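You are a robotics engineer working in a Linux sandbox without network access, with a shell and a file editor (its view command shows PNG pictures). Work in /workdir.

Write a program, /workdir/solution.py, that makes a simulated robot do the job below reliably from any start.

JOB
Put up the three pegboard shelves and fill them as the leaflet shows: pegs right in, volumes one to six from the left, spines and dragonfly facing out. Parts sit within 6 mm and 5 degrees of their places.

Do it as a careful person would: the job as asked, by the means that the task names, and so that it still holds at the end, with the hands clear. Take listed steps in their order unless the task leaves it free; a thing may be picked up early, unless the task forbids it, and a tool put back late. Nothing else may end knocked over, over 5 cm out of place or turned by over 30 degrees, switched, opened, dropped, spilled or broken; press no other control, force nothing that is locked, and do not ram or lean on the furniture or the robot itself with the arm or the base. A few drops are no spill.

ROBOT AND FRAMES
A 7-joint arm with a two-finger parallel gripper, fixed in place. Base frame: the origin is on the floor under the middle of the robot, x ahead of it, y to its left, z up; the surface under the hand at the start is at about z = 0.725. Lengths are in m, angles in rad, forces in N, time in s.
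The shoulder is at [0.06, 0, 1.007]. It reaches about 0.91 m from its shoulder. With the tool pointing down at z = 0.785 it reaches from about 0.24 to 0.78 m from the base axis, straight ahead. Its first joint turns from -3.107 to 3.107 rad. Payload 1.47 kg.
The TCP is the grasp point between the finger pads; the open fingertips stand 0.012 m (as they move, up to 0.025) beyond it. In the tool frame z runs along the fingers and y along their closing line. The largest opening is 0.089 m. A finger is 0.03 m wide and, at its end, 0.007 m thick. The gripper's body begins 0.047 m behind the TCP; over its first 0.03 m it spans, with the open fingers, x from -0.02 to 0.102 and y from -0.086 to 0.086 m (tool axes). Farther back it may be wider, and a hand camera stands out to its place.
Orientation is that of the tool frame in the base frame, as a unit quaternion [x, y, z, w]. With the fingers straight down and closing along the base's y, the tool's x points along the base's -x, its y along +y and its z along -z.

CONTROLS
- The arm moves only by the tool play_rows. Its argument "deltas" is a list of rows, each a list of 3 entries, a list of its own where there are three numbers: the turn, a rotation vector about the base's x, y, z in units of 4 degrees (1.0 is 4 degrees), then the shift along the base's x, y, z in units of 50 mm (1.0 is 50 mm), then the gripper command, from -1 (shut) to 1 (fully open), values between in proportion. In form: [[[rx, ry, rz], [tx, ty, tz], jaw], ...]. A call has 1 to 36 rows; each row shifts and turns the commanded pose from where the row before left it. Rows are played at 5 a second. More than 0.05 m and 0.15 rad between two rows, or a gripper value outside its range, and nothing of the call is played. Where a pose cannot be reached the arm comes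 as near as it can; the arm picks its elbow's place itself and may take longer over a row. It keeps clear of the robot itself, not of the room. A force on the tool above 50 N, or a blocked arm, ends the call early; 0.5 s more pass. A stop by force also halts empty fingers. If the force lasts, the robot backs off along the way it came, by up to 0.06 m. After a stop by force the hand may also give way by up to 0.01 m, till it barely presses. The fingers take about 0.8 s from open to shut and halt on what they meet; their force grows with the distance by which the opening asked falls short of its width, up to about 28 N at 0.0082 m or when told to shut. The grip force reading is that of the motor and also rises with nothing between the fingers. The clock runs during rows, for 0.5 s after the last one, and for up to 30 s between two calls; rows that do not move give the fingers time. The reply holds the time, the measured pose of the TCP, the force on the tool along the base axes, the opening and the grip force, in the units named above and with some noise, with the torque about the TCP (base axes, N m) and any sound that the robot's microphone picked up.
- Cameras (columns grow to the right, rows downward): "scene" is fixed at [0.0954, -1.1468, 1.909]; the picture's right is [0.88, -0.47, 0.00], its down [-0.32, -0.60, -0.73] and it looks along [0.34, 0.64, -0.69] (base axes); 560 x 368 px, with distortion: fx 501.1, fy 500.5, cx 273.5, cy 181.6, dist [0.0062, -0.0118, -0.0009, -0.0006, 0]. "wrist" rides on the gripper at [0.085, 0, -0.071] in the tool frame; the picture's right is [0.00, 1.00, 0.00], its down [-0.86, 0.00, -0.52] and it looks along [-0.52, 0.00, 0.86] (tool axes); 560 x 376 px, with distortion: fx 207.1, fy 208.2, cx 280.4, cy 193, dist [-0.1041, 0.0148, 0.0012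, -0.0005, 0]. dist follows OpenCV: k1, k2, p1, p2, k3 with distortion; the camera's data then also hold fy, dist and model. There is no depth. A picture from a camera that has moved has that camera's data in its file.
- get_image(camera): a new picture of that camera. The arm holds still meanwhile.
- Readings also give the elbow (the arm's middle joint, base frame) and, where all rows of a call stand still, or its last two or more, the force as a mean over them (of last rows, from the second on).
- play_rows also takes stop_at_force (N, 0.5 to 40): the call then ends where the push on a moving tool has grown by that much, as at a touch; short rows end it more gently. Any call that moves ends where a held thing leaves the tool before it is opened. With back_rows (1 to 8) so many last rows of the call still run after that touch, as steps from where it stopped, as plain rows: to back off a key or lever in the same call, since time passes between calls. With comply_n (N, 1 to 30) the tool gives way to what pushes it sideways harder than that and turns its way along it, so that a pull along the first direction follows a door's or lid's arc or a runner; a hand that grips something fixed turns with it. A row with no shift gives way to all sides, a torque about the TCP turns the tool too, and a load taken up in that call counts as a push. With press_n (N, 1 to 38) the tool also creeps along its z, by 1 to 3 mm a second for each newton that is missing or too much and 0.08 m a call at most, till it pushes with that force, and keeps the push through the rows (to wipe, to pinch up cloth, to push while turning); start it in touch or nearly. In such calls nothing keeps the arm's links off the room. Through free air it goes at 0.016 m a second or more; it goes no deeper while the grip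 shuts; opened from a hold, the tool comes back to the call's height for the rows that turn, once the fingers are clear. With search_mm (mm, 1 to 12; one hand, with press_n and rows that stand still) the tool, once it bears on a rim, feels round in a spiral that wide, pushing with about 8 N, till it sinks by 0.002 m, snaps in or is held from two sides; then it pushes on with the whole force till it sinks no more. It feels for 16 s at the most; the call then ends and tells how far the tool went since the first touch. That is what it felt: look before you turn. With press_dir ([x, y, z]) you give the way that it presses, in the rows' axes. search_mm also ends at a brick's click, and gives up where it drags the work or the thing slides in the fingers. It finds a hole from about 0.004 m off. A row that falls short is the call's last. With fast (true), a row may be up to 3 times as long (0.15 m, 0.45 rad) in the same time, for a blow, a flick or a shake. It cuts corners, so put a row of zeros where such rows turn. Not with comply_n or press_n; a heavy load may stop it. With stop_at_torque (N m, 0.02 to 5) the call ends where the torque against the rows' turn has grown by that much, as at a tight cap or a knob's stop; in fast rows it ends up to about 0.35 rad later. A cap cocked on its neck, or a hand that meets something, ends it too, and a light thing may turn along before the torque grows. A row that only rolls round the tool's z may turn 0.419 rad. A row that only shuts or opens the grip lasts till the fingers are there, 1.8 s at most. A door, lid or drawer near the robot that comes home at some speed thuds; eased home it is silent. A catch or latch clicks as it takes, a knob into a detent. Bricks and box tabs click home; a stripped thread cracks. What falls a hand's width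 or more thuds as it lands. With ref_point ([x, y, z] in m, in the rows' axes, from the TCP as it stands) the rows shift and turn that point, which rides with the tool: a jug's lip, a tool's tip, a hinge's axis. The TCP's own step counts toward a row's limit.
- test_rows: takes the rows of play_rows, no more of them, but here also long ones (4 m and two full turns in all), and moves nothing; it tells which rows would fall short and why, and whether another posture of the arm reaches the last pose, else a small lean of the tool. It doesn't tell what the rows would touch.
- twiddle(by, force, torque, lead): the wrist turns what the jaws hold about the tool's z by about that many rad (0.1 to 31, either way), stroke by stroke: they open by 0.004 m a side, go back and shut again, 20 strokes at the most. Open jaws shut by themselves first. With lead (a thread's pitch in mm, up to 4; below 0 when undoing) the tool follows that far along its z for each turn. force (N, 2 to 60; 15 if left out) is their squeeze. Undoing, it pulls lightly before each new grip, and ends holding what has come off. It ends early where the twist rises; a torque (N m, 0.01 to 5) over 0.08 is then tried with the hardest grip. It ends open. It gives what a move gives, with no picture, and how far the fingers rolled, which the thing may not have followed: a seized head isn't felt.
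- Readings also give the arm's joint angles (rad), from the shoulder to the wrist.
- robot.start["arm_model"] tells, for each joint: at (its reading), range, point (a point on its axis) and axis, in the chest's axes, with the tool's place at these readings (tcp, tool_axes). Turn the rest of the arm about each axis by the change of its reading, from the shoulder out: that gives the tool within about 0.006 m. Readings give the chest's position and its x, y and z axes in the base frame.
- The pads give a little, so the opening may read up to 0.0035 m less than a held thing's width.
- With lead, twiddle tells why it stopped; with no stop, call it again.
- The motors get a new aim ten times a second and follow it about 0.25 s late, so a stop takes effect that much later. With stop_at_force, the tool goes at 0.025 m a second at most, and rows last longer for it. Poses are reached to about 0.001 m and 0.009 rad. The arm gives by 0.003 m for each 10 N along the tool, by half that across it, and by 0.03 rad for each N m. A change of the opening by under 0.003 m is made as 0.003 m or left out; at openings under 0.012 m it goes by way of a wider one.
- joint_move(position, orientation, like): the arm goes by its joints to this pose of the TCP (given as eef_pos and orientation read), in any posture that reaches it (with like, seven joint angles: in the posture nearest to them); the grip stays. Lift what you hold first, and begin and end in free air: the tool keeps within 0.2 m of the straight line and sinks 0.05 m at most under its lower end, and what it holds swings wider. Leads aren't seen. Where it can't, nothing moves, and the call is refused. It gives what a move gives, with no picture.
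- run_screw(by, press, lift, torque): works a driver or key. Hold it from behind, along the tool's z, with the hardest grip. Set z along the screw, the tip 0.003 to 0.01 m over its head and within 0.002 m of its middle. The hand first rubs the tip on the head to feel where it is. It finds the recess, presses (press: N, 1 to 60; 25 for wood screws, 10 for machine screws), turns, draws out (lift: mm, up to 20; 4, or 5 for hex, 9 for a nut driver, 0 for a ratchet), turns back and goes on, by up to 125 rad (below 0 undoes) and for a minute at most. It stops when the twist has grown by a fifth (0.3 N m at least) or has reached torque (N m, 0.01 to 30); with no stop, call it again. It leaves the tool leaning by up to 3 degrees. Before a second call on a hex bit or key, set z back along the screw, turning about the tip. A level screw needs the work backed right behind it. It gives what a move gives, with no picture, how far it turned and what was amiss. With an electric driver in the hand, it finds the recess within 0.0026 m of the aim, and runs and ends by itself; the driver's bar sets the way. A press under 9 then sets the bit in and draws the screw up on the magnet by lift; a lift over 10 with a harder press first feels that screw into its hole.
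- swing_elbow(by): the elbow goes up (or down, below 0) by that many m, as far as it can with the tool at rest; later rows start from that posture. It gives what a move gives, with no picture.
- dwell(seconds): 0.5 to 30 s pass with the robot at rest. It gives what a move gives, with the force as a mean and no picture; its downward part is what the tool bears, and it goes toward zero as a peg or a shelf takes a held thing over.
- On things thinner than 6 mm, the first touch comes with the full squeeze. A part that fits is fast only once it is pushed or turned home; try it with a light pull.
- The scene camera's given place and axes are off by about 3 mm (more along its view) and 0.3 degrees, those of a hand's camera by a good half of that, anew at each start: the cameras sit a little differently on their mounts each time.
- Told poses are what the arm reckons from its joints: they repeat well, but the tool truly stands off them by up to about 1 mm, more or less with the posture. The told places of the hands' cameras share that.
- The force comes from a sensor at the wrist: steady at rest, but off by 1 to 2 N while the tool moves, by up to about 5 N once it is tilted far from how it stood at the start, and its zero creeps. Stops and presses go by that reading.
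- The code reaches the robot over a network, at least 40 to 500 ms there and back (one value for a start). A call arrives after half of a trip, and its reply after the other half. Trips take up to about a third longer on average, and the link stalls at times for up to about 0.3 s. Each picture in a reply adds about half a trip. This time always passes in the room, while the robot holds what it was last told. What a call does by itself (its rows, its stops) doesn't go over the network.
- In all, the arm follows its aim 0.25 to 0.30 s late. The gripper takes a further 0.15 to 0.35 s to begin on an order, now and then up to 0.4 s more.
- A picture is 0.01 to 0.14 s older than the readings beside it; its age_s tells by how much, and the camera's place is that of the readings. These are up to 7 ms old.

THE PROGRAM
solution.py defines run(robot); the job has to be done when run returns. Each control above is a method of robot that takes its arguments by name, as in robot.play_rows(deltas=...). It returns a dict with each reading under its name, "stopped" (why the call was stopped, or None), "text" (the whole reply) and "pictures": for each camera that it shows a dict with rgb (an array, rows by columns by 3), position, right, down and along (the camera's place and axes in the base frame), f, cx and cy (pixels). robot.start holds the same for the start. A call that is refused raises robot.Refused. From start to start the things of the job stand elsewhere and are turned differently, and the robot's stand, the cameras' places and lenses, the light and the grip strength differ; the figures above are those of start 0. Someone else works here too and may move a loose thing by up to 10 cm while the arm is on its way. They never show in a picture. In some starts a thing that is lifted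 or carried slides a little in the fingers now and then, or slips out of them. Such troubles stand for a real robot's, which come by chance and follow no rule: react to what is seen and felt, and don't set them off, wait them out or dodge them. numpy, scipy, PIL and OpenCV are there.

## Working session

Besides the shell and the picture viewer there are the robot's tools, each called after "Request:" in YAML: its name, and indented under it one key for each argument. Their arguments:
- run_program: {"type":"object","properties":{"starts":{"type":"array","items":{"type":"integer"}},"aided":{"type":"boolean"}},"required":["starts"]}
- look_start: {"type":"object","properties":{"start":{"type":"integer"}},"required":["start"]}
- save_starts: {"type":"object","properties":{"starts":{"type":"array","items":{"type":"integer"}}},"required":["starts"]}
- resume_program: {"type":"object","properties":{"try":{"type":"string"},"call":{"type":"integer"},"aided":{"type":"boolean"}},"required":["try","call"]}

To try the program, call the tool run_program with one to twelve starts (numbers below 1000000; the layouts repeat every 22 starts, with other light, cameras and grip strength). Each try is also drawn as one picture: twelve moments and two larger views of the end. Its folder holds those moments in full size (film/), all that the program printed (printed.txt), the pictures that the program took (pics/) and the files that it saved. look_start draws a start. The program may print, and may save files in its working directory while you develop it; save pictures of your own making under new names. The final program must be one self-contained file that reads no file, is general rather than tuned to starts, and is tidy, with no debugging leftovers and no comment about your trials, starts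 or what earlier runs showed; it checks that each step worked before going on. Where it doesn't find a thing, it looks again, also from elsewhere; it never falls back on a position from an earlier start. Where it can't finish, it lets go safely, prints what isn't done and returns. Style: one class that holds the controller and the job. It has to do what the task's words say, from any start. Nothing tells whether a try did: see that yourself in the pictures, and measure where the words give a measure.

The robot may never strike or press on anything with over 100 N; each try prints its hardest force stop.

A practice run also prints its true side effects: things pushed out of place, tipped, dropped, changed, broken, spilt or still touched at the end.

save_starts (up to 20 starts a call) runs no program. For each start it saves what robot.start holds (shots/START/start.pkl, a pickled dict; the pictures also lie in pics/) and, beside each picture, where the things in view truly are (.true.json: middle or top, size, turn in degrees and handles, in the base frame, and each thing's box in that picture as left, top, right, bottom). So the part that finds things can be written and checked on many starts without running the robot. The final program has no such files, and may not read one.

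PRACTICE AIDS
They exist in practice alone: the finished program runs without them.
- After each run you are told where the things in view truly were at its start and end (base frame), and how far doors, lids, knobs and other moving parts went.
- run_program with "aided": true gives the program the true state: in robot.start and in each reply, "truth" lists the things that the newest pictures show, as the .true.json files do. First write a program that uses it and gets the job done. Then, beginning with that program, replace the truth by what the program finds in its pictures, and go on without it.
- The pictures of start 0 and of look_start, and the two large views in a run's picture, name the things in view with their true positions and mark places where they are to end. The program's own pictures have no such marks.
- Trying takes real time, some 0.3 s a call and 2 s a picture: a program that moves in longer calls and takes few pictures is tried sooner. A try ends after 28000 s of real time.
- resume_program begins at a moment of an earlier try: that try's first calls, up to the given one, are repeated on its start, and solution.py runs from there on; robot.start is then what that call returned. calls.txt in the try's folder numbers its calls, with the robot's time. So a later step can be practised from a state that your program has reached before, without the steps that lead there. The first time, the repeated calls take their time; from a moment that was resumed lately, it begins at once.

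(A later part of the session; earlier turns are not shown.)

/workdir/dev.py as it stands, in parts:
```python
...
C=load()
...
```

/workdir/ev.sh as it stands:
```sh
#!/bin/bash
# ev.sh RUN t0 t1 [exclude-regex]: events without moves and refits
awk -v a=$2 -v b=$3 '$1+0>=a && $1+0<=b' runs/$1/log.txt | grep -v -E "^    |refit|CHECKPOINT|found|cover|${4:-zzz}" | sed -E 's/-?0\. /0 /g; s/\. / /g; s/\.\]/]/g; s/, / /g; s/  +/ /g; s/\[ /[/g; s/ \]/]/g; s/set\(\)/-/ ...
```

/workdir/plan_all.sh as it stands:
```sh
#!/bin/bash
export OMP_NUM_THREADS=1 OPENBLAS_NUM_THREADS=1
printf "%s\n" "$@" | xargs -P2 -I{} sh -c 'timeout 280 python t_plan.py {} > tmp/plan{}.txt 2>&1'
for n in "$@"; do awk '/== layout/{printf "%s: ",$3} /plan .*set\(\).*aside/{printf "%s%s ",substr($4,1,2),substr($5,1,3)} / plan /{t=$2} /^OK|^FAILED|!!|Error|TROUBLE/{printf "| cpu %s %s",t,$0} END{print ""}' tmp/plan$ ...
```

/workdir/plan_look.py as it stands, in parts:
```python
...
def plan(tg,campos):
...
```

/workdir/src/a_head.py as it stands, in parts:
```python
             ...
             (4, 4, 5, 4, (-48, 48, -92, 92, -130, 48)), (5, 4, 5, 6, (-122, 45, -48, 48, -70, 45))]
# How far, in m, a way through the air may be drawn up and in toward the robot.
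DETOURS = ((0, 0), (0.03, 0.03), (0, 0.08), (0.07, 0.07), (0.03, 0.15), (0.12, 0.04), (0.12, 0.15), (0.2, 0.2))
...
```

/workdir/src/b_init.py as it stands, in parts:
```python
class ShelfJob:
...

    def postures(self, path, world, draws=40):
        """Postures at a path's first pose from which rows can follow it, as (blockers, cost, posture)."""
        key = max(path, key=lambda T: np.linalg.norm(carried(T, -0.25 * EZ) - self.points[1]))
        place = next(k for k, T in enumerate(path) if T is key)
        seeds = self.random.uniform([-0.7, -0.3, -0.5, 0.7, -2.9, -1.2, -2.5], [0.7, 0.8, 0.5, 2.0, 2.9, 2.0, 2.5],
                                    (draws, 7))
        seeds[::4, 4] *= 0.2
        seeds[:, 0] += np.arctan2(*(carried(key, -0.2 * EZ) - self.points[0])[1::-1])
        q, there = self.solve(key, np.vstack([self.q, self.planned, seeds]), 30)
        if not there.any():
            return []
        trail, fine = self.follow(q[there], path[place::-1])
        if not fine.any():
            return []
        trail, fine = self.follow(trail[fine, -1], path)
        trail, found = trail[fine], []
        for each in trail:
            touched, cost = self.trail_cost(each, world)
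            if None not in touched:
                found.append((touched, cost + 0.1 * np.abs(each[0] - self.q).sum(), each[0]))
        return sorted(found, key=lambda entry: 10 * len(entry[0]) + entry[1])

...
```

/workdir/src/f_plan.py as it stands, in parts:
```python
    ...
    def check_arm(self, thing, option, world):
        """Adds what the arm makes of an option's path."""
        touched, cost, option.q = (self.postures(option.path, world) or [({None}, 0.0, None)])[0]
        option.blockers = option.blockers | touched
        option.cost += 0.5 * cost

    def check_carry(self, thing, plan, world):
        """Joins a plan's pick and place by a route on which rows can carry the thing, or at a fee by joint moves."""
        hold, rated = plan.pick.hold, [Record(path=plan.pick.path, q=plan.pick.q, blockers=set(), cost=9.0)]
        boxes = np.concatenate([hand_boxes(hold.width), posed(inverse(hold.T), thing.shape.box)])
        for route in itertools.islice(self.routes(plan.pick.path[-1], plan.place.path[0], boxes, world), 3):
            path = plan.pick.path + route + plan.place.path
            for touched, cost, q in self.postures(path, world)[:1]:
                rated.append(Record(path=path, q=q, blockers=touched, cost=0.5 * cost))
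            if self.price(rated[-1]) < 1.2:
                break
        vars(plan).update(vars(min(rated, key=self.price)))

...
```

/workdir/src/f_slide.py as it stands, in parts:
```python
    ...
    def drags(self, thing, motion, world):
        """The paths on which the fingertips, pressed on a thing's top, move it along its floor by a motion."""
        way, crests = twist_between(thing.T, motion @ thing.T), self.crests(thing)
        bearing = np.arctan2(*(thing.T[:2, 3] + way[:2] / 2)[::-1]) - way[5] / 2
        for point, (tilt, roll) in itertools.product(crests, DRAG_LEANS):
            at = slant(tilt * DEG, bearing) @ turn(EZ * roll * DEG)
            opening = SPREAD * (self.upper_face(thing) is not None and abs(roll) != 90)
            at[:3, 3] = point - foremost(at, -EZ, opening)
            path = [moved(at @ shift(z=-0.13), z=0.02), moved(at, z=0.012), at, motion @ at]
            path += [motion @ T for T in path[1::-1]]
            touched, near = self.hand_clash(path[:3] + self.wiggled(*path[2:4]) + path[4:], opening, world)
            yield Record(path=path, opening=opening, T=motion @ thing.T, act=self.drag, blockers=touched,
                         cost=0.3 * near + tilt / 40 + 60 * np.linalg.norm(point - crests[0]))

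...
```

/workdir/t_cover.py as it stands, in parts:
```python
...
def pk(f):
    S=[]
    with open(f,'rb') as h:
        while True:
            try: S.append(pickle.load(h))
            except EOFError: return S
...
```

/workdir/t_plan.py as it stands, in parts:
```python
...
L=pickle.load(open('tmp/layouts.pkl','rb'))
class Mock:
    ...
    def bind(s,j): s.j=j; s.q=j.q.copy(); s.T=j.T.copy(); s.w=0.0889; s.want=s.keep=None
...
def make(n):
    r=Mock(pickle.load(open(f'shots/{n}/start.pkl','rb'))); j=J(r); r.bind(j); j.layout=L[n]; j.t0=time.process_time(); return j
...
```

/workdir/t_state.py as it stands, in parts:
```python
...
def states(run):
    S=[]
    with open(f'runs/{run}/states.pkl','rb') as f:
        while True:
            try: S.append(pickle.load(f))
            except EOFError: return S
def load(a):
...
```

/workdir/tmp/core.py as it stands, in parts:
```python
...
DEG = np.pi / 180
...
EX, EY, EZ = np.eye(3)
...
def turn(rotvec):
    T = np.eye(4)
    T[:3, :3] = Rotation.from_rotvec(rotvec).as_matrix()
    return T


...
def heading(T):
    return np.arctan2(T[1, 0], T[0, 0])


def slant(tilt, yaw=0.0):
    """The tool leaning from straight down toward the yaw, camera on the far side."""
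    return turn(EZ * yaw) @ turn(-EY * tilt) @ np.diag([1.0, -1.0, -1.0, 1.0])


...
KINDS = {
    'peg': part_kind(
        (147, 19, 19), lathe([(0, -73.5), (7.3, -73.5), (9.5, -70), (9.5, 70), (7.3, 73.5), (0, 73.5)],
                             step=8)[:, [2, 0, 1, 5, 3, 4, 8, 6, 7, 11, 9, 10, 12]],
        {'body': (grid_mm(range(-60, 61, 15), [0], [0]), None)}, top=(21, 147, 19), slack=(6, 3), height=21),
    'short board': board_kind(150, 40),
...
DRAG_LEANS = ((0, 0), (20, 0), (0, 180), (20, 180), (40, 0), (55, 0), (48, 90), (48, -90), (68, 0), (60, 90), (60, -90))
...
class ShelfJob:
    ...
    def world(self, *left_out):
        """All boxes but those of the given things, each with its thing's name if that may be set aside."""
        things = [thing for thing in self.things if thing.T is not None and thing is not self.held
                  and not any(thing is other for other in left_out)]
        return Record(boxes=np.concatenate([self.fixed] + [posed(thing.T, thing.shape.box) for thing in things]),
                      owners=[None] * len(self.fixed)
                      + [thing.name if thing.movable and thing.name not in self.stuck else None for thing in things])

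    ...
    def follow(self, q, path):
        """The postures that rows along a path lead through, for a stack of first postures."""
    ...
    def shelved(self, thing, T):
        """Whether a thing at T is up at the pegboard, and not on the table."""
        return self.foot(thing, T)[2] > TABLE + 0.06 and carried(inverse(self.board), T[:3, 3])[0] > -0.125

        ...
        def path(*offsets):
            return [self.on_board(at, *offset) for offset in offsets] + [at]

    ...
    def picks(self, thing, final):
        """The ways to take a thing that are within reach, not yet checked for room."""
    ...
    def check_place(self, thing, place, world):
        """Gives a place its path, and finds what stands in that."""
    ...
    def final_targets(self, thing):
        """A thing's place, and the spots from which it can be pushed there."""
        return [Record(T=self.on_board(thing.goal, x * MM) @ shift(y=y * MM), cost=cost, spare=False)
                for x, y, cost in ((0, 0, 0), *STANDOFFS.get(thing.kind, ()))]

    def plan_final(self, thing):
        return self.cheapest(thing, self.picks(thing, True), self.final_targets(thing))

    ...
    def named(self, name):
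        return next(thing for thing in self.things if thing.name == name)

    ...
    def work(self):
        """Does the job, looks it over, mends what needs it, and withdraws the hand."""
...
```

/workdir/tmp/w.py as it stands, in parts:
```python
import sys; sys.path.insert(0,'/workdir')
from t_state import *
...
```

```bash
cd /workdir && export OMP_NUM_THREADS=1 OPENBLAS_NUM_THREADS=1; python - <<'E'
p='src/f_slide.py'; s=open(p).read()
s=s.replace('''        for point, (tilt, roll) in itertools.product(crests, DRAG_LEANS):
            at = slant(tilt * DEG, bearing) @ turn(EZ * roll * DEG)
''','''        sides = (0, 30, -30) if self.shelved(thing, thing.T) else (0,)
        for side, point, (tilt, roll) in itertools.product(sides, crests, DRAG_LEANS):
            at = slant(tilt * DEG, bearing + side * DEG) @ turn(EZ * roll * DEG)
''')
open(p,'w').write(s)
E
(timeout 200 python t_state.py 032_223:2432 2>&1 | cut -c1-200 | grep -v "swing\|play" | head -30) > tmp/b.txt &
cat > tmp/i.py <<'E'
import sys; sys.path.insert(0,'/workdir')
from t_cover import *
import re
for a in sys.argv[1:]:
    run,t,name=a.split(':'); run=run.replace('_','_start'); t=float(t); name=name.replace('_',' ')
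    S=pk(f'runs/{run}/states.pkl'); print([ (round(s[0]),s[1]) for s in S if abs(s[0]-t)<250])
E
python tmp/i.py 032_223:2205:right_bookend 032_237:1183:volume_1 032_230:2327:right_board 032_240:891:left_board; ./ev.sh 032_start223 2185 2260 | head -30;  wait; cat tmp/b.txt; cat t_insp.py | head -30
```

```text
[(1988, 'volume 6'), (2121, 'right bookend'), (2432, 'sought right bookend')]
[(968, 'right board'), (1028, 'left bookend'), (1079, 'left bookend'), (1125, 'volume 1'), (1184, 'volume 1'), (1232, 'sought volume 1'), (1260, 'volume 2'), (1324, 'volume 2'), (1401, 'sought volume 2'), (1401, 'volume 2')]
[(2082, 'right board'), (2193, 'sought right board'), (2193, 'right board'), (2259, 'right board'), (2327, 'right board'), (2522, 'sought right board')]
[(692, 'peg 6'), (761, 'long board'), (831, 'left board'), (892, 'volume 1'), (939, 'left board')]
2191.4 released off [0 0.3 9.5 0.2 -0.1 0.1]
2205.1 INSPECT right bookend [-18.1 -29 0 0 0 0.3]  
2228.0 pushed right bookend [-0.1 0.2 -0.4 -0.1 0.4 -0.1]
2243.1 INSPECT right bookend [-29.9 -10.3 0 0 0 0]  
2257.8 pushed right bookend [0.4 -0.2 -0.5 -0.2 0 0.1]
== 032_223:2432 sought right bookend [-40. -92. 127.] [ 1.   -0.    0.03]
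  0 right bookend None
  1 right bookend None
  2 route 8.1 [[0.012, -0.094], [0.012, -0.119], [0.012, -0.119]] plan_take set()
  2 loose right bookend drag (set(), np.float64(3.8))
  2 right bookend None
  3 right bookend None
  4 route 4.6 [[0.012, -0.119], [-0.013, -0.119], [-0.013, -0.119]] plan_take set()
  5 loose right bookend drag (set(), np.float64(3.4))
  6 right bookend None
  7 right bookend set() 7.5 [0.374, -0.51] aside [14.0, -0.0, 0.0] straight [1.0, -0.0, 0.0] 0.018 [5.0, -1.0, -22.0] [0.86, 0.19, -0.47]
  8 right bookend set() 4.2 [0.464, -0.6] aside [0.0, 0.0, 0.0] straight [0.0, 0.0, 1.0] 0.016 [17.0, -1.0, -6.0] [-0.52, 0.12, -0.85]
  10 right bookend set() 7.7 [0.741, -0.22]  [0.0, 0.0, 0.0] straight [-0.0, -0.0, 1.0] 0.016 [17.0, -1.0, -6.0] [0.46, -0.69, -0.56]
OK 151 13
import glob,re,collections,numpy as np
by=collections.defaultdict(list)
for f in sorted(glob.glob('runs/03[0-9]_start*/log.txt')+glob.glob('runs/029_start1*/log.txt')):
    L=[l for l in open(f) if not l.startswith('    ')]
    for k,l in enumerate(L):
        m=re.match(r'([\d.]+) INSPECT (.*?) \[(.*?)\] (\w+)',l)
        if m:
            r=[x for x in L[k-3:k] if ' 0.011 ' in x]
            if r:
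                s=re.search(r'\] ([\d.]+) (\d+)',r[0]); n=m.group(2)
                by[n if 'volume' not in n or n[-1] in '46' else 'volume'].append((float(s.group(1)),int(s.group(2)),f.split('/')[1].replace('start','')+':'+m.group(1),m.group(3).split(),m.group(4)))
for n,v in by.items():
    v.sort(); print(n,len(v),np.percentile([x[0] for x in v],[5,10,25,50]).round(2),[(x[0],x[2]) for x in v[:5]])
for n in ('long board','left board','right board'):
    M=np.array([list(map(float,x[3])) for x in by[n]]); print(n,'mean',M.mean(0).round(1),'sd',M.std(0).round(1),'max',M.max(0),'min',M.min(0))
    print('  not placed',[(x[2],x[3][:2],x[3][5]) for x in by[n] if x[4]=='False'])
```

```bash
cd /workdir; timeout 570 ./plan_all.sh 0 1 2 3 4 5 6 7 8 9 10 11 12 13 2>&1 | cut -c1-200
```

```text
(no output)
```

```bash
cd /workdir && pkill -f t_plan.py; for n in 0 1 2 3 4 5 6 7 8 9 10 11 12 13; do awk '/== layout/{printf "%s: ",$3} /plan .*set\(\).*aside/{printf "%s%s ",substr($4,1,2),substr($5,1,3)} / plan /{t=$2} /^OK|^FAILED|!!|Error|TROUBLE/{printf "| cpu %s %s",t,$0} END{print ""}' tmp/plan$n.txt | sed 's/(se//g' | cut -c1-220; done; ls -la --time-style=full-iso tmp/plan{0,1,2,3,4,5,6,7,8,9,10,11,12,13}.txt | awk '{print $7,$9}'; cat t_plan.py | head -80
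```

```text
0: leboo vo1 vo2 pl vo3 vo5 fr pl leboo riboo va | cpu 82 OK 1549 754
1: vo1 vo3 vo4 vo5 pl vo5 leboo leboo vo2 riboo | cpu 66 OK 1436 710
2: vo1 vo2 vo6 pl vo3 fr vo5 va riboo | cpu 62 OK 1422 701
3: vo3 pl leboo vo5 loboa vo1 leboo vo6 riboo | cpu 84 OK 1556 749
4: vo1 vo3 vo4 pl vo5 leboo riboo | cpu 68 OK 1342 662
5: vo1 vo3 fr pl loboa vo4 va riboo fr | cpu 77 OK 1415 702
6: vo4 vo1 vo6 va | cpu 15 !!jointmove vase| cpu 15 !!jointmove vase| cpu 15 !!jointmove vase| cpu 15 !!jointmove vase| cpu 15 !!jointmove vase| cpu 15 !!jointmove vase| cpu 15 !!jointmove vase| cpu 15 !!jointmove vase| 
7: vo1 vo2 vo3 vo4 leboo pl vo5 leboo | cpu 75 OK 1410 691
8: vo3 vo4 vo5 vo1 loboa vo1 leboo pl | cpu 62 OK 1405 689
9: vo3 vo5 vo4 loboa pl vo1 leboo leboo leboo leboo leboo vo2 fr | cpu 93 OK 1386 709
10: vo2 vo3 vo4 vo6 va vo5 loboa vo1 leboo leboo leboo leboo | cpu 67 !!jointmove left bookend| cpu 67 !!jointmove left bookendfr | cpu 90 OK 1569 767
11: vo1 vo3 vo5 vo6 va loboa pl vo4 leboo | cpu 66 OK 1406 697


02:17:10.766609441 tmp/plan0.txt
02:16:53.722608722 tmp/plan1.txt
02:24:13.142627256 tmp/plan10.txt
02:24:56.286629075 tmp/plan11.txt
02:24:13.282627262 tmp/plan12.txt
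02:24:56.402629080 tmp/plan13.txt
02:18:10.546611962 tmp/plan2.txt
02:18:47.670613528 tmp/plan3.txt
02:19:27.934615226 tmp/plan4.txt
02:20:31.610617912 tmp/plan5.txt
02:21:20.650619980 tmp/plan6.txt
02:21:59.450621617 tmp/plan7.txt
02:22:32.222622999 tmp/plan8.txt
02:23:44.038626028 tmp/plan9.txt
from dev import *
import time,traceback
from scipy.spatial.transform import Rotation
np.set_printoptions(suppress=True,linewidth=200)
L=pickle.load(open('tmp/layouts.pkl','rb'))
class Mock:
    class Refused(Exception): pass
    def __init__(s,start): s.start=start; s.t=0; s.calls=0
    def bind(s,j): s.j=j; s.q=j.q.copy(); s.T=j.T.copy(); s.w=0.0889; s.want=s.keep=None
    def reply(s):
        s.calls+=1
        if s.calls>2500: raise SystemExit('FAILED endless')
        return {'time_s':round(s.t,1),'eef_pos':s.T[:3,3].round(4).tolist(),'orientation':Rotation.from_matrix(s.T[:3,:3]).as_quat().tolist(),'joint angles':s.q.round(3).tolist(),'wrist_force':[0,0,0],'gripper_width':s.w,'gripper_force':0,'stopped':None,'text':''}
    def play_rows(s,deltas,**o):
        for r,t,jaw in deltas:
            s.T=C.twisted(s.T,np.r_[np.array(t)*.05,np.array(r)*4*C.DEG])
            q,ok=s.j.solve(s.T,s.q[None],6); s.q=q[0]
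            if not ok[0]: print('   !! row fell short',s.T[:3,3].round(3))
            s.w=.0889*(jaw+1)/2
            if jaw>-1: s.keep=None
            if jaw==-1 and (s.want or s.keep): s.w=s.want or s.keep
            s.t+=.2
        s.t+=.7
        return s.reply()
    def joint_move(s,position,like,orientation):
        s.q=np.array(like); s.T=s.j.tool_of(s.q)[0]; s.t+=3
        return s.reply()
class J(C.ShelfJob):
    verbose=False
    def look(s): return None
    def truly(s,*a): return ''
    def checkpoint(s,l): pass
    def confirm(s,*a): return True
    def refit(s,thing,views,*a,**k): return Record(T=thing.T,score=1,count=200)
    def remeasure(s,thing,least=0): pass
    def learn_grip(s): s.held_edges=None; s.robot.want=None; s.robot.keep=s.width
    def look_from(s,*a):
        s.look=lambda:True
        return super().look_from(*a)
    def feel(s,goal,force,step):
        s.move(goal); return force not in (8,7,13)
    def lower(s,at): s.move(at); return True
    def lay_board(s,at): s.move(at); return True
    def seat_peg(s,at): s.move(at); return True
    def swing(s,q):
        if s.held: print('!!jointmove',s.held.name)
        return super().swing(q)
    def pick_up(s,thing,plan):
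        s.robot.want=plan.pick.hold.width; super().pick_up(thing,plan)
    def log(s,*w):
        if w[0] in('plan','TROUBLE','free long board','loose','route') or s.verbose and w[0] not in('play',): print(round(s.robot.t),round(time.process_time()-s.t0),*w)
    def survey(s):
        l=s.layout; s.board=B=l['board']
        B[2,3]=.725; s.things=[s.new_thing(*x) for x in C.LEAFLET]
        for t in s.things: t.T=l['things'][t.name]; t.movable=t.kind not in('peg','long board','short board')
        s.fixed=np.concatenate([C.posed(B,C.TABLE_TOP),C.OWN_BASE,C.posed(B,C.FURNITURE)]+[C.posed(t.T,C.HOLDERS[t.kind]) for t in s.things if not t.movable])
        for t in s.things:
            if t.kind=='short board' and t.T[1,2]>0: t.T=t.T@C.turn(C.EX*np.pi)
        s.things=[t for t in s.things if t.T is not None]
def make(n):
    r=Mock(pickle.load(open(f'shots/{n}/start.pkl','rb'))); j=J(r); r.bind(j); j.layout=L[n]; j.t0=time.process_time(); return j
if __name__=='__main__':
  for n in sys.argv[1:]:
    J.verbose=n.endswith('v'); n=int(n.rstrip('v'))
    j=make(n); print('== layout',n)
    try: j.work(); print('OK' if all(t.placed for t in j.things) else 'FAILED',round(j.robot.t),j.robot.calls)
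    except RuntimeError as e: print('FAILED',e,[f.name for f in traceback.extract_tb(e.__traceback__)])
```

```bash
cd /workdir && grep -v "!!" tmp/plan6.txt | cut -c1-170 | head -20; grep -c '!!' tmp/plan6.txt; tail -2 tmp/plan6.txt; echo; grep "bookend" tmp/plan9.txt | cut -c1-190; echo; grep "bookend" tmp/plan10.txt | cut -c1-190; echo; grep "bookend" tmp/plan3.txt | cut -c1-190
```

```text
== layout 6
0 3 plan volume 4 (set(), 3.3, [0.406, -0.49], 'aside', [0.0, 0.0, 0.0], 'straight', [0.0, 0.0, 1.0], 0.016, [-0.0, 0.0, 29.0], [0.0, -0.0, -1.0])
32 10 plan vase ({'volume 1', 'volume 6'}, 32.9, [0.346, -0.61], 'aside', [0.0, 0.0, 0.0], 'straight', [0.0, 0.0, 1.0], 0.016, [-9.0, 0.0, 41.0], [0.97, 0.0, -0.26])
32 10 plan volume 1 (set(), 2.8, [0.346, -0.58], 'aside', [0.0, 0.0, 0.0], 'straight', [0.0, 0.0, 1.0], 0.016, [-0.0, 0.0, 51.0], [0.0, -0.0, -1.0])
60 12 plan volume 6 (set(), 2.7, [0.526, -0.49], 'aside', [0.0, 0.0, 0.0], 'straight', [0.0, 0.0, 1.0], 0.016, [-0.0, 0.0, 29.0], [0.0, 0.0, -1.0])
98 15 plan vase (set(), 14.7, [0.286, -0.7], 'aside', [0.0, 0.0, 0.0], 'straight', [0.0, 0.0, 1.0], 0.016, [-9.0, 0.0, 41.0], [0.97, 0.0, -0.26])
183 17 plan peg 1 ({'plant'}, 14.0, [0.778, 0.23], '', [0.0, 0.0, 0.0], 'straight', [0.0, 0.0, 1.0], 0.016, [-17.0, 0.0, 13.0], [0.74, 0.0, -0.67])
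183 18 plan plant (set(), 4.8, [0.586, 0.29], 'aside', [0.0, 0.0, 0.0], 'straight', [0.0, 0.0, 1.0], 0.016, [-0.0, 0.0, 5.0], [0.0, 0.0, -1.0])
214 20 plan peg 1 (set(), 4.5, [0.778, 0.23], '', [0.0, 0.0, 0.0], 'straight', [0.0, 0.0, 1.0], 0.016, [-17.0, 0.0, 13.0], [0.74, 0.0, -0.67])
267 25 plan peg 2 (set(), 4.9, [0.778, 0.15], '', [0.0, 0.0, 180.0], 'straight', [0.0, 0.0, 1.0], 0.016, [-17.0, 0.0, 13.0], [0.74, 0.0, -0.67])
298 26 plan peg 3 ({'volume 3'}, 15.1, [0.778, 0.07], '', [0.0, 0.0, 180.0], 'straight', [0.0, 0.0, 1.0], 0.016, [-17.0, 0.0, 13.0], [0.74, -0.0, -0.67])
298 29 plan volume 3 (set(), 5.4, [0.496, -0.64], 'aside', [0.0, 0.0, 0.0], 'straight', [0.0, 0.0, 1.0], 0.016, [-2.0, 0.0, 51.0], [0.26, 0.02, -0.97])
335 30 plan peg 3 (set(), 5.4, [0.778, 0.07], '', [0.0, 0.0, 180.0], 'straight', [0.0, 0.0, 1.0], 0.016, [-17.0, 0.0, 13.0], [0.74, -0.0, -0.67])
368 32 plan peg 4 (set(), 4.4, [0.778, -0.17], '', [0.0, 0.0, 180.0], 'straight', [0.0, 0.0, 1.0], 0.016, [-17.0, 0.0, 13.0], [0.74, 0.0, -0.67])
403 38 plan long board (set(), 7.7, [0.256, -0.46], 'aside', [0.0, 0.0, 0.0], 'straight', [-1.0, 0.0, 0.0], 0.016, [-23.0, 0.0, 0.0], [-0.0, 0.0, -1.0])
438 39 plan peg 5 (set(), 4.5, [0.778, -0.25], '', [0.0, 0.0, 0.0], 'straight', [0.0, 0.0, 1.0], 0.016, [-17.0, 0.0, 13.0], [0.64, 0.0, -0.77])
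485 41 plan peg 6 ({'frame'}, 12.8, [0.778, -0.33], '', [0.0, 0.0, 180.0], 'straight', [0.0, 0.0, 1.0], 0.016, [-17.0, 0.0, 13.0], [0.74, 0.0, -0.67])
485 42 plan frame (set(), 5.4, [0.376, -0.37], 'aside', [0.0, 0.0, 0.0], 'straight', [0.0, 0.0, 1.0], 0.016, [0.0, 0.0, 9.0], [0.0, -0.0, -1.0])
513 43 plan peg 6 (set(), 3.5, [0.778, -0.33], '', [0.0, 0.0, 180.0], 'straight', [0.0, 0.0, 1.0], 0.016, [-17.0, 0.0, 13.0], [0.74, 0.0, -0.67])
550 46 plan long board (set(), 3.1, [0.762, -0.05], '', [0.0, 0.0, 0.0], 'straight', [0.0, 0.0, 1.0], 0.016, [-23.0, 0.0, 0.0], [0.03, 0.26, -0.97])
9
All parts are in their places.
OK 1692 811

576 52 plan left bookend (set(), 4.4, [0.433, -0.301], 'aside', [0.0, 0.0, 0.0], 'straight', [0.0, 0.0, 1.0], 0.016, [0.0, -4.0, 5.0], [-0.0, -0.0, -1.0])
602 58 plan left bookend (set(), 5.2, [0.433, -0.301], 'aside', [0.0, 0.0, 0.0], 'straight', [0.0, 0.0, 1.0], 0.016, [0.0, -4.0, 5.0], [-0.0, -0.0, -1.0])
620 61 plan left bookend (set(), 3.8, [0.433, -0.301], 'aside', [0.0, 0.0, 0.0], 'straight', [0.0, 0.0, 1.0], 0.016, [0.0, -4.0, 5.0], [-0.0, -0.0, -1.0])
638 65 plan left bookend (set(), 4.2, [0.433, -0.301], 'aside', [0.0, 0.0, 0.0], 'straight', [0.0, 0.0, 1.0], 0.016, [0.0, -4.0, 5.0], [-0.0, -0.0, -1.0])
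656 70 plan left bookend (set(), 5.0, [0.253, -0.481], 'aside', [0.0, 0.0, 0.0], 'straight', [0.0, 0.0, 1.0], 0.016, [0.0, -4.0, 5.0], [-0.0, -0.0, -1.0])
676 71 plan left bookend (set(), 3.9, [0.76, 0.139], '', [0.0, 0.0, 0.0], 'straight', [0.0, 0.0, 1.0], 0.016, [-17.0, -1.0, 2.0], [0.35, -0.86, -0.37])
Not done: right bookend

749 47 plan left bookend (set(), 8.5, [0.405, -0.341], 'aside', [0.0, 0.0, 0.0], 'straight', [0.0, 0.0, 1.0], 0.01, [-10.0, -1.0, 4.0], [0.29, 0.41, -0.87])
795 50 plan left bookend (set(), 4.2, [0.405, -0.341], 'aside', [0.0, 0.0, 0.0], 'straight', [0.0, 0.0, 1.0], 0.016, [0.0, -4.0, 5.0], [-0.0, -0.0, -1.0])
820 60 plan left bookend (set(), 5.3, [0.345, -0.401], 'aside', [0.0, 0.0, 0.0], 'straight', [0.0, 0.0, 1.0], 0.016, [0.0, 6.0, 6.0], [-0.35, -0.36, -0.87])
840 65 plan left bookend (set(), 5.8, [0.435, -0.401], 'aside', [0.0, 0.0, 0.0], 'straight', [0.0, 0.0, 1.0], 0.016, [0.0, 6.0, 6.0], [-0.41, -0.29, -0.87])
858 67 plan left bookend (set(), 12.6, [0.761, 0.04], '', [0.0, 0.0, 0.0], 'straight', [0.0, 0.0, 1.0], 0.016, [-17.0, -1.0, 2.0], [0.63, -0.68, -0.37])
!!jointmove left bookend
!!jointmove left bookend
Not done: right bookend

134 20 plan peg 2 ({'left bookend'}, 13.9, [0.778, 0.099], '', [0.0, 0.0, 180.0], 'straight', [0.0, 0.0, 1.0], 0.016, [-17.0, 0.0, 13.0], [0.74, -0.0, -0.67])
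134 21 plan left bookend (set(), 3.4, [0.315, -0.63], 'aside', [0.0, 0.0, 0.0], 'straight', [0.0, 0.0, 1.0], 0.016, [0.0, -4.0, 5.0], [0.0, -0.0, -1.0])
683 52 plan left bookend (set(), 5.1, [0.255, -0.51], 'aside', [0.0, 0.0, 0.0], 'straight', [0.0, 0.0, 1.0], 0.016, [0.0, -4.0, 5.0], [-0.0, -0.0, -1.0])
706 53 plan left bookend (set(), 3.1, [0.762, -0.011], '', [0.0, 0.0, 0.0], 'straight', [0.0, 0.0, 1.0], 0.016, [-17.0, -1.0, -6.0], [0.33, -0.87, -0.37])
1244 76 plan right bookend (set(), 1.7, [0.345, -0.57], 'aside', [0.0, 0.0, 0.0], 'straight', [0.0, 0.0, 1.0], 0.016, [0.0, -4.0, 5.0], [0.0, 0.0, -1.0])
1285 78 plan right bookend (set(), 7.4, [0.742, -0.221], '', [0.0, 0.0, 0.0], 'straight', [-0.0, -0.0, 1.0], 0.016, [17.0, -1.0, -6.0], [0.37, -0.74, -0.56])
```

```bash
cd /workdir && export OMP_NUM_THREADS=1 OPENBLAS_NUM_THREADS=1; cat > tmp/d9.py <<'E'
import sys; sys.path.insert(0,'/workdir')
from t_plan import *
import copy
n=int(sys.argv[1])
class D(J):
    def log(s,*w): pass
    def bring(s,thing):
        if thing.name=='left bookend':
            pickle.dump({k:copy.deepcopy(getattr(s,k)) for k in ('T','q','board','fixed','things')},open(f'tmp/d{n}_{s.k}.pkl','wb')); s.k+=1
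            for i in range(3):
                t=time.process_time(); p=s.plan_final(thing); print(s.k,thing.T[:2,3].round(3),round(C.heading(thing.T),2),p and (round(p.cost,1),p.pick.blockers,p.place.blockers,round(p.pick.cost,1),round(p.place.cost,1)),round(time.process_time()-t,1),flush=True)
            if s.k>2: raise SystemExit
        elif thing.kind=='book': raise SystemExit
        return super().bring(thing)
r=Mock(pickle.load(open(f'shots/{n}/start.pkl','rb'))); j=D(r); r.bind(j); j.layout=L[n]; j.t0=time.process_time(); j.k=0; j.work()
E
timeout 200 python tmp/d9.py 9 > tmp/a.txt 2>&1 & cd /workdir; timeout 200 python tmp/d9.py 10 2>&1 | cut -c1-200 | tail -12; wait; cut -c1-200 tmp/a.txt | tail -12
```

```text
1 [0.329 0.328] 0.95 None 0.5
1 [0.329 0.328] 0.95 None 0.5
1 [0.329 0.328] 0.95 None 0.5
2 [0.523 0.199] 0.41 None 0.3
2 [0.523 0.199] 0.41 None 0.3
2 [0.523 0.199] 0.41 None 0.3
3 [ 0.435 -0.401] -0.82 None 0.3
3 [ 0.435 -0.401] -0.82 (np.float64(11.8), set(), set(), np.float64(2.0), np.float64(0.8)) 1.0
3 [ 0.435 -0.401] -0.82 (np.float64(11.8), set(), set(), np.float64(1.9), np.float64(0.8)) 1.0
1 [0.333 0.138] -0.01 None 0.2
1 [0.333 0.138] -0.01 None 0.2
1 [0.333 0.138] -0.01 None 0.2
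2 [ 0.433 -0.301] -0.68 None 0.4
2 [ 0.433 -0.301] -0.68 (np.float64(13.8), set(), set(), np.float64(4.0), np.float64(0.8)) 0.9
2 [ 0.433 -0.301] -0.68 None 0.4
3 [ 0.253 -0.481] -1.19 (np.float64(3.7), set(), set(), np.float64(1.7), np.float64(0.8)) 0.7
3 [ 0.253 -0.481] -1.19 None 0.3
3 [ 0.253 -0.481] -1.19 (np.float64(3.7), set(), set(), np.float64(2.1), np.float64(0.7)) 0.5
```

```bash
cd /workdir && export OMP_NUM_THREADS=1 OPENBLAS_NUM_THREADS=1; python - <<'E'
p='src/b_init.py'; s=open(p).read()
s=s.replace("def postures(self, path, world, draws=40):","def postures(self, path, world, draws=40, hints=()):")
s=s.replace("np.vstack([self.q, self.planned, seeds])","np.vstack([self.q, self.planned, *hints, seeds])")
open(p,'w').write(s)
p='src/f_plan.py'; s=open(p).read()
s=s.replace('''        """Adds what the arm makes of an option's path."""
        touched, cost, option.q = (self.postures(option.path, world) or [({None}, 0.0, None)])[0]
''','''        """Adds what the arm makes of an option's path. Few postures suit a shelf, so more are tried there."""
        draws = 160 if self.shelved(thing, getattr(option, 'T', thing.T)) else 40
        touched, cost, option.q = (self.postures(option.path, world, draws) or [({None}, 0.0, None)])[0]
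''')
s=s.replace("self.postures(path, world)[:1]","self.postures(path, world, hints=(plan.pick.q, plan.place.q))[:1]")
open(p,'w').write(s)
E
cat > tmp/d9b.py <<'E'
import sys; sys.path.insert(0,'/workdir')
from t_plan import *
n=int(sys.argv[1])
for k in (1,2):
    j=make(n); vars(j).update(pickle.load(open(f'tmp/d{n}_{k}.pkl','rb'))); thing=j.named('left bookend')
    for t in j.things: t.shape=C.KINDS[t.kind]
    for i in range(6):
        t=time.process_time(); p=j.plan_final(thing); print(k,p and (round(p.cost,1),p.blockers,round(p.pick.cost,1),round(p.place.cost,1),p.place.q.round(1)),round(time.process_time()-t,1),flush=True)
E
timeout 200 python tmp/d9b.py 9 > tmp/a.txt 2>&1 & cd /workdir; timeout 200 python tmp/d9b.py 10 2>&1 | cut -c1-200 | tail -12; wait; cut -c1-200 tmp/a.txt | tail -12
```

```text
1 None 0.3
1 None 0.3
1 None 0.3
1 (np.float64(5.3), set(), np.float64(2.7), np.float64(0.9), array([-0.4,  0.5,  0.6,  2.5,  0.2, -1.1, -0.3])) 0.8
1 None 0.3
1 (np.float64(4.8), set(), np.float64(2.5), np.float64(0.9), array([-0.4,  0.5,  0.6,  2.5,  0.2, -1.1, -0.3])) 0.9
2 None 0.3
2 None 0.3
2 None 0.3
2 (np.float64(4.6), set(), np.float64(2.2), np.float64(0.8), array([ 0.1,  0.4,  0. ,  2.5,  0.1, -1. , -0. ])) 1.0
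2 None 0.3
2 (np.float64(4.2), set(), np.float64(2.0), np.float64(0.8), array([ 0.1,  0.4,  0. ,  2.5,  0.1, -1. , -0. ])) 1.0
1 None 0.4
1 None 0.5
1 None 0.5
1 (np.float64(13.0), set(), np.float64(3.2), np.float64(0.8), array([ 0.2,  0.5,  0.3,  2.4,  0.5, -1. , -0.3])) 1.1
1 (np.float64(5.4), set(), np.float64(3.0), np.float64(0.6), array([ 0.2,  0.4,  0.2,  2.4,  0.6, -1. , -0.3])) 1.1
1 None 0.4
2 (np.float64(3.6), set(), np.float64(1.8), np.float64(0.8), array([ 0.2,  0.5,  0.3,  2.4,  0.5, -1. , -0.3])) 0.6
2 None 0.3
2 (np.float64(3.6), set(), np.float64(1.7), np.float64(0.8), array([ 0.2,  0.5,  0.3,  2.4,  0.5, -1. , -0.3])) 0.6
2 (np.float64(4.7), set(), np.float64(2.7), np.float64(0.8), array([ 0.2,  0.5,  0.3,  2.4,  0.5, -1. , -0.3])) 0.6
2 (np.float64(3.6), set(), np.float64(1.8), np.float64(0.8), array([ 0.2,  0.5,  0.3,  2.4,  0.5, -1. , -0.3])) 0.6
2 (np.float64(3.6), set(), np.float64(2.0), np.float64(0.7), array([ 0.2,  0.4,  0.2,  2.4,  0.6, -1. , -0.3])) 0.7
```

```bash
cd /workdir && export OMP_NUM_THREADS=1 OPENBLAS_NUM_THREADS=1; cat > tmp/d9c.py <<'E'
import sys; sys.path.insert(0,'/workdir')
from t_plan import *
n=int(sys.argv[1])
for k in (1,2):
    j=make(n); vars(j).update(pickle.load(open(f'tmp/d{n}_{k}.pkl','rb'))); thing=j.named('left bookend')
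    for t in j.things: t.shape=C.KINDS[t.kind]
    w=j.world(thing)
    for p in j.picks(thing,True):
        while len(p.checks)>1 and None not in p.blockers: p.checks.pop(0)(thing,p,w)
        if None in p.blockers: continue
        r=[len(j.postures(p.path,w,40)) for _ in range(6)]
        out=[]
        for t in j.final_targets(thing):
            pl=Record(**vars(t),hold=p.hold,blockers=set()); j.check_place(thing,pl,w)
            out.append(None if None in pl.blockers else [len(j.postures(pl.path,w,40)) for _ in range(6)])
        print(k,p.path[2][:3,2].round(2),r,out)
E
timeout 200 python tmp/d9c.py 9 > tmp/a.txt 2>&1 & cd /workdir; timeout 200 python tmp/d9c.py 10 2>&1 | cut -c1-200 | tail -22; wait; cut -c1-200 tmp/a.txt | tail -22
```

```text
1 [ 0.65  0.28 -0.71] [6, 11, 13, 8, 10, 9] [None, None, None]
1 [ 0.76  0.33 -0.56] [28, 20, 15, 27, 22, 17] [None, None, None]
1 [ 0.85  0.37 -0.37] [0, 0, 0, 1, 0, 0] [[22, 24, 30, 27, 29, 33], None, None]
1 [ 0.65  0.28 -0.71] [6, 11, 6, 5, 7, 3] [None, None, None]
1 [ 0.76  0.33 -0.56] [20, 20, 14, 11, 10, 15] [None, None, None]
1 [ 0.85  0.37 -0.37] [0, 0, 0, 0, 0, 0] [[29, 33, 25, 29, 23, 26], None, None]
1 [ 0.89  0.38 -0.26] [0, 0, 0, 0, 0, 0] [[19, 19, 19, 17, 14, 17], None, None]
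2 [ 0.48 -0.52 -0.71] [35, 35, 37, 36, 33, 36] [None, None, None]
2 [ 0.57 -0.61 -0.56] [30, 19, 14, 24, 27, 15] [None, None, None]
2 [ 0.63 -0.68 -0.37] [0, 0, 0, 1, 0, 0] [[23, 25, 31, 28, 30, 34], None, None]
2 [ 0.48 -0.52 -0.71] [19, 16, 13, 15, 13, 11] [None, None, None]
2 [ 0.57 -0.61 -0.56] [23, 24, 16, 16, 17, 19] [None, None, None]
2 [ 0.63 -0.68 -0.37] [0, 0, 0, 0, 0, 0] [[30, 34, 26, 30, 24, 27], None, None]
2 [ 0.66 -0.71 -0.26] [0, 0, 0, 0, 0, 0] [[19, 19, 19, 17, 14, 17], None, None]
1 [ 0.55 -0.44 -0.71] [5, 12, 15, 10, 8, 10] [None, None, None]
1 [ 0.65 -0.52 -0.56] [3, 1, 1, 1, 4, 0] [None, None, None]
1 [ 0.72 -0.58 -0.37] [0, 0, 0, 0, 0, 0] [[28, 25, 29, 26, 32, 32], None, None]
1 [ 0.55 -0.44 -0.71] [8, 13, 8, 8, 9, 4] [None, None, None]
1 [ 0.65 -0.52 -0.56] [2, 2, 1, 1, 0, 3] [None, None, None]
1 [ 0.72 -0.58 -0.37] [0, 0, 0, 0, 0, 0] [[32, 34, 26, 28, 25, 31], None, None]
1 [ 0.75 -0.61 -0.26] [0, 0, 0, 0, 0, 0] [[28, 32, 27, 23, 25, 24], None, None]
1 [-0.55  0.44 -0.71] [6, 12, 6, 9, 10, 9] [None, None, None]
1 [-0.55  0.44 -0.71] [14, 11, 7, 10, 8, 12] [None, None, None]
2 [ 0.26 -0.66 -0.71] [19, 20, 21, 16, 18, 18] [None, None, None]
2 [ 0.31 -0.77 -0.56] [27, 19, 14, 24, 20, 15] [None, None, None]
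2 [ 0.35 -0.86 -0.37] [0, 0, 0, 1, 1, 3] [[28, 25, 29, 26, 32, 32], None, None]
2 [ 0.26 -0.66 -0.71] [9, 10, 8, 6, 10, 3] [None, None, None]
2 [ 0.31 -0.77 -0.56] [22, 22, 15, 17, 17, 17] [None, None, None]
2 [ 0.35 -0.86 -0.37] [1, 0, 0, 0, 0, 1] [[32, 34, 26, 28, 25, 31], None, None]
2 [ 0.36 -0.9  -0.26] [0, 0, 0, 0, 0, 0] [[28, 32, 27, 23, 25, 24], None, None]
```

```bash
cd /workdir && export OMP_NUM_THREADS=1 OPENBLAS_NUM_THREADS=1; python - <<'E'
p='src/b_init.py'; s=open(p).read()
s=s.replace('''        seeds[::4, 4] *= 0.2
''','''        seeds[::4, 4] *= 0.2
        seeds[1::5] = 0.3 * seeds[1::5] + REACHING_LOW
''')
s=s.replace("draws=40, hints","draws=50, hints")
open(p,'w').write(s)
p='src/a_head.py'; s=open(p).read()
s=s.replace('''# How far, in m, a way through the air''','''# Round this posture lie the few in which a nearly level hand gets down to the table.
REACHING_LOW = np.array([0, 0.4, 0, 2.0, 0, -1.1, 0])
# How far, in m, a way through the air''')
open(p,'w').write(s)
p='src/f_plan.py'; s=open(p).read()
s=s.replace('''        """Adds what the arm makes of an option's path. Few postures suit a shelf, so more are tried there."""
        draws = 160 if self.shelved(thing, getattr(option, 'T', thing.T)) else 40
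        touched, cost, option.q = (self.postures(option.path, world, draws) or [({None}, 0.0, None)])[0]
''','''        """Adds what the arm makes of an option's path."""
        touched, cost, option.q = (self.postures(option.path, world) or [({None}, 0.0, None)])[0]
''')
open(p,'w').write(s)
E
sed -i 's/,w,40))/,w))/g' tmp/d9c.py
timeout 200 python tmp/d9c.py 9 > tmp/a.txt 2>&1 & cd /workdir; timeout 200 python tmp/d9c.py 10 2>&1 | cut -c1-200 | tail -22; wait; cut -c1-200 tmp/a.txt | tail -22
```

```text
1 [ 0.65  0.28 -0.71] [16, 22, 17, 22, 22, 21] [None, None, None]
1 [ 0.76  0.33 -0.56] [28, 35, 32, 28, 33, 31] [None, None, None]
1 [ 0.85  0.37 -0.37] [1, 0, 0, 0, 0, 0] [[40, 35, 35, 34, 35, 31], None, None]
1 [ 0.65  0.28 -0.71] [16, 14, 15, 17, 17, 15] [None, None, None]
1 [ 0.76  0.33 -0.56] [23, 28, 30, 29, 27, 25] [None, None, None]
1 [ 0.85  0.37 -0.37] [0, 0, 0, 0, 0, 0] [[33, 36, 40, 35, 36, 32], None, None]
1 [ 0.89  0.38 -0.26] [0, 1, 0, 0, 0, 0] [[24, 33, 25, 33, 30, 31], None, None]
2 [ 0.48 -0.52 -0.71] [46, 49, 46, 45, 48, 48] [None, None, None]
2 [ 0.57 -0.61 -0.56] [26, 32, 37, 26, 34, 32] [None, None, None]
2 [ 0.63 -0.68 -0.37] [1, 0, 0, 0, 0, 0] [[41, 36, 36, 35, 36, 32], None, None]
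2 [ 0.48 -0.52 -0.71] [25, 23, 28, 24, 28, 28] [None, None, None]
2 [ 0.57 -0.61 -0.56] [32, 36, 35, 35, 34, 31] [None, None, None]
2 [ 0.63 -0.68 -0.37] [0, 0, 0, 0, 0, 1] [[34, 37, 41, 36, 37, 33], None, None]
2 [ 0.66 -0.71 -0.26] [0, 0, 0, 0, 0, 0] [[24, 33, 25, 33, 30, 31], None, None]
1 [ 0.55 -0.44 -0.71] [17, 19, 18, 21, 23, 20] [None, None, None]
1 [ 0.65 -0.52 -0.56] [1, 0, 2, 1, 2, 1] [None, None, None]
1 [ 0.72 -0.58 -0.37] [0, 0, 0, 0, 0, 0] [[41, 36, 38, 36, 38, 32], None, None]
1 [ 0.55 -0.44 -0.71] [16, 15, 16, 21, 18, 17] [None, None, None]
1 [ 0.65 -0.52 -0.56] [3, 1, 2, 2, 2, 2] [None, None, None]
1 [ 0.72 -0.58 -0.37] [0, 1, 0, 0, 0, 1] [[38, 38, 40, 36, 38, 35], None, None]
1 [ 0.75 -0.61 -0.26] [0, 0, 0, 0, 0, 0] [[34, 36, 32, 40, 35, 41], None, None]
1 [-0.55  0.44 -0.71] [6, 11, 10, 11, 6, 4] [None, None, None]
1 [-0.55  0.44 -0.71] [5, 14, 7, 11, 9, 10] [None, None, None]
2 [ 0.26 -0.66 -0.71] [31, 31, 28, 28, 29, 29] [None, None, None]
2 [ 0.31 -0.77 -0.56] [26, 32, 31, 25, 33, 32] [None, None, None]
2 [ 0.35 -0.86 -0.37] [1, 0, 3, 0, 1, 1] [[41, 36, 38, 36, 38, 32], None, None]
2 [ 0.26 -0.66 -0.71] [20, 14, 14, 18, 16, 17] [None, None, None]
2 [ 0.31 -0.77 -0.56] [32, 35, 33, 33, 31, 29] [None, None, None]
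2 [ 0.35 -0.86 -0.37] [0, 1, 1, 0, 0, 1] [[38, 38, 40, 36, 38, 35], None, None]
2 [ 0.36 -0.9  -0.26] [0, 0, 0, 0, 0, 0] [[34, 36, 32, 40, 35, 41], None, None]
```

```bash
cd /workdir && export OMP_NUM_THREADS=1 OPENBLAS_NUM_THREADS=1; cat > tmp/d9d.py <<'E'
import sys; sys.path.insert(0,'/workdir')
from t_plan import *
n=int(sys.argv[1])
for k in (1,2):
    j=make(n); vars(j).update(pickle.load(open(f'tmp/d{n}_{k}.pkl','rb'))); thing=j.named('left bookend')
    for t in j.things: t.shape=C.KINDS[t.kind]
    w=j.world(thing)
    for p in j.picks(thing,True):
        while len(p.checks)>1 and None not in p.blockers: p.checks.pop(0)(thing,p,w)
        if None in p.blockers or abs(p.path[2][2,2]+.37)>.02: continue
        r=j.postures(p.path,w,1500)
        print(k,p.path[2][:3,3].round(2),p.path[2][:3,2].round(2),len(r), 'bearing',np.arctan2(*p.path[2][1::-1,3]).round(2))
        for x in r[::max(1,len(r)//4)][:5]: print('    ',round(x[1],1),x[2].round(1),j.follow(x[2][None],p.path[:3])[0][0,-1].round(1))
print(j.limits)
E
timeout 200 python tmp/d9d.py 9 > tmp/a.txt 2>&1 & cd /workdir; timeout 200 python tmp/d9d.py 10 2>&1 | cut -c1-200 | tail -26; wait; cut -c1-200 tmp/a.txt | tail -26
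```

```text
1 [0.51 0.19 0.76] [ 0.85  0.37 -0.37] 2 bearing 0.36
     3.1 [-0.8  1.7  1.7  2.7  0.4 -1.5 -1.8] [-0.9  1.9  1.1  2.6 -0.2 -1.4 -1.7]
     3.7 [-0.8  1.8  1.7  2.7  0.4 -1.6 -1.8] [-0.9  2.   1.1  2.6 -0.2 -1.4 -1.8]
1 [0.51 0.19 0.77] [ 0.85  0.37 -0.37] 0 bearing 0.36
2 [ 0.42 -0.39  0.76] [ 0.63 -0.68 -0.37] 3 bearing -0.74
     3.0 [ 0.3  1.7 -1.7  2.5 -0.4 -1.5  1.8] [ 0.4  2.  -1.2  2.4  0.1 -1.3  1.8]
     3.0 [-2.   1.7  1.7  2.5  0.4 -1.5 -1.8] [-2.   1.9  1.2  2.4 -0.1 -1.3 -1.7]
     3.6 [-2.   1.8  1.7  2.5  0.4 -1.5 -1.9] [-2.1  2.   1.2  2.4 -0.1 -1.3 -1.8]
2 [ 0.42 -0.39  0.77] [ 0.63 -0.68 -0.37] 5 bearing -0.74
     2.3 [-2.   1.4  1.6  2.6  0.5 -1.3 -1.5] [-1.9  1.7  1.1  2.4 -0.1 -1.3 -1.4]
     2.3 [ 0.3  1.6 -1.7  2.5 -0.5 -1.4  1.7] [ 0.3  1.8 -1.2  2.4  0.1 -1.3  1.6]
     2.3 [-2.   1.4  1.6  2.5  0.5 -1.4 -1.6] [-1.9  1.7  1.1  2.4 -0.1 -1.3 -1.5]
     2.4 [ 0.3  1.6 -1.7  2.5 -0.5 -1.4  1.7] [ 0.4  1.9 -1.2  2.4  0.1 -1.3  1.6]
     4.9 [-2.8 -1.4  1.6  2.6 -0.5 -1.3  1.5] [-2.9 -1.7  2.   2.4  0.1 -1.3  1.4]
[[-3.05433 -2.02458 -3.05433 -0.05236 -3.05433 -1.65806 -3.05433]
 [ 3.05433  2.05949  3.05433  3.15905  3.05433  3.10669  3.05433]]
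1 [ 0.42 -0.29  0.76] [ 0.72 -0.58 -0.37] 1 bearing -0.61
     4.1 [-1.9  1.7  1.7  2.8  0.4 -1.6 -1.8] [-2.   1.9  1.   2.6 -0.2 -1.4 -1.7]
1 [ 0.42 -0.29  0.77] [ 0.72 -0.58 -0.37] 9 bearing -0.61
     3.2 [ 0.6  1.4 -1.6  2.8 -0.5 -1.5  1.4] [ 0.5  1.6 -1.   2.6  0.2 -1.5  1.4]
     3.2 [ 0.6  1.4 -1.6  2.8 -0.5 -1.5  1.4] [ 0.5  1.6 -1.   2.6  0.2 -1.5  1.4]
     3.7 [ 0.6  1.7 -1.7  2.8 -0.5 -1.6  1.7] [ 0.6  1.9 -1.1  2.6  0.2 -1.4  1.7]
     5.5 [-2.6 -1.3  1.6  2.8 -0.5 -1.4  1.4] [-2.7 -1.6  2.2  2.6  0.2 -1.5  1.3]
     6.9 [-2.6 -1.8  1.4  2.8 -0.4 -1.6  1.8] [-2.5 -1.9  2.1  2.6  0.2 -1.4  1.8]
2 [ 0.25 -0.47  0.76] [ 0.35 -0.86 -0.37] 16 bearing -1.08
     1.9 [ 0.   1.1 -1.5  2.7 -0.4 -1.3  1.1] [-0.2  1.5 -0.9  2.5  0.1 -1.4  1.1]
     2.0 [-0.   1.  -1.4  2.7 -0.4 -1.3  1.1] [-0.2  1.4 -0.9  2.5  0.1 -1.4  1.1]
     2.0 [ 0.   1.3 -1.5  2.7 -0.4 -1.3  1.3] [-0.1  1.6 -1.   2.5  0.1 -1.4  1.3]
     3.0 [-2.4  1.7  1.7  2.6  0.4 -1.5 -1.8] [-2.5  1.9  1.1  2.5 -0.1 -1.3 -1.7]
2 [ 0.25 -0.47  0.77] [ 0.35 -0.86 -0.37] 11 bearing -1.08
     1.9 [ 0.   1.  -1.5  2.7 -0.4 -1.3  1.1] [-0.2  1.4 -0.9  2.5  0.1 -1.4  1.1]
     1.9 [ 0.   1.  -1.5  2.7 -0.4 -1.2  1.1] [-0.2  1.4 -0.9  2.5  0.1 -1.4  1.1]
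     1.9 [ 0.   1.2 -1.5  2.7 -0.5 -1.3  1.2] [-0.2  1.5 -1.   2.5  0.1 -1.4  1.2]
     2.1 [-0.   0.8 -1.4  2.7 -0.4 -1.2  0.9] [-0.3  1.3 -0.8  2.5  0.1 -1.4  0.9]
     2.1 [ 0.   1.3 -1.6  2.7 -0.5 -1.3  1.4] [-0.1  1.6 -1.   2.5  0.1 -1.4  1.3]
[[-3.05433 -2.02458 -3.05433 -0.05236 -3.05433 -1.65806 -3.05433]
 [ 3.05433  2.05949  3.05433  3.15905  3.05433  3.10669  3.05433]]
```

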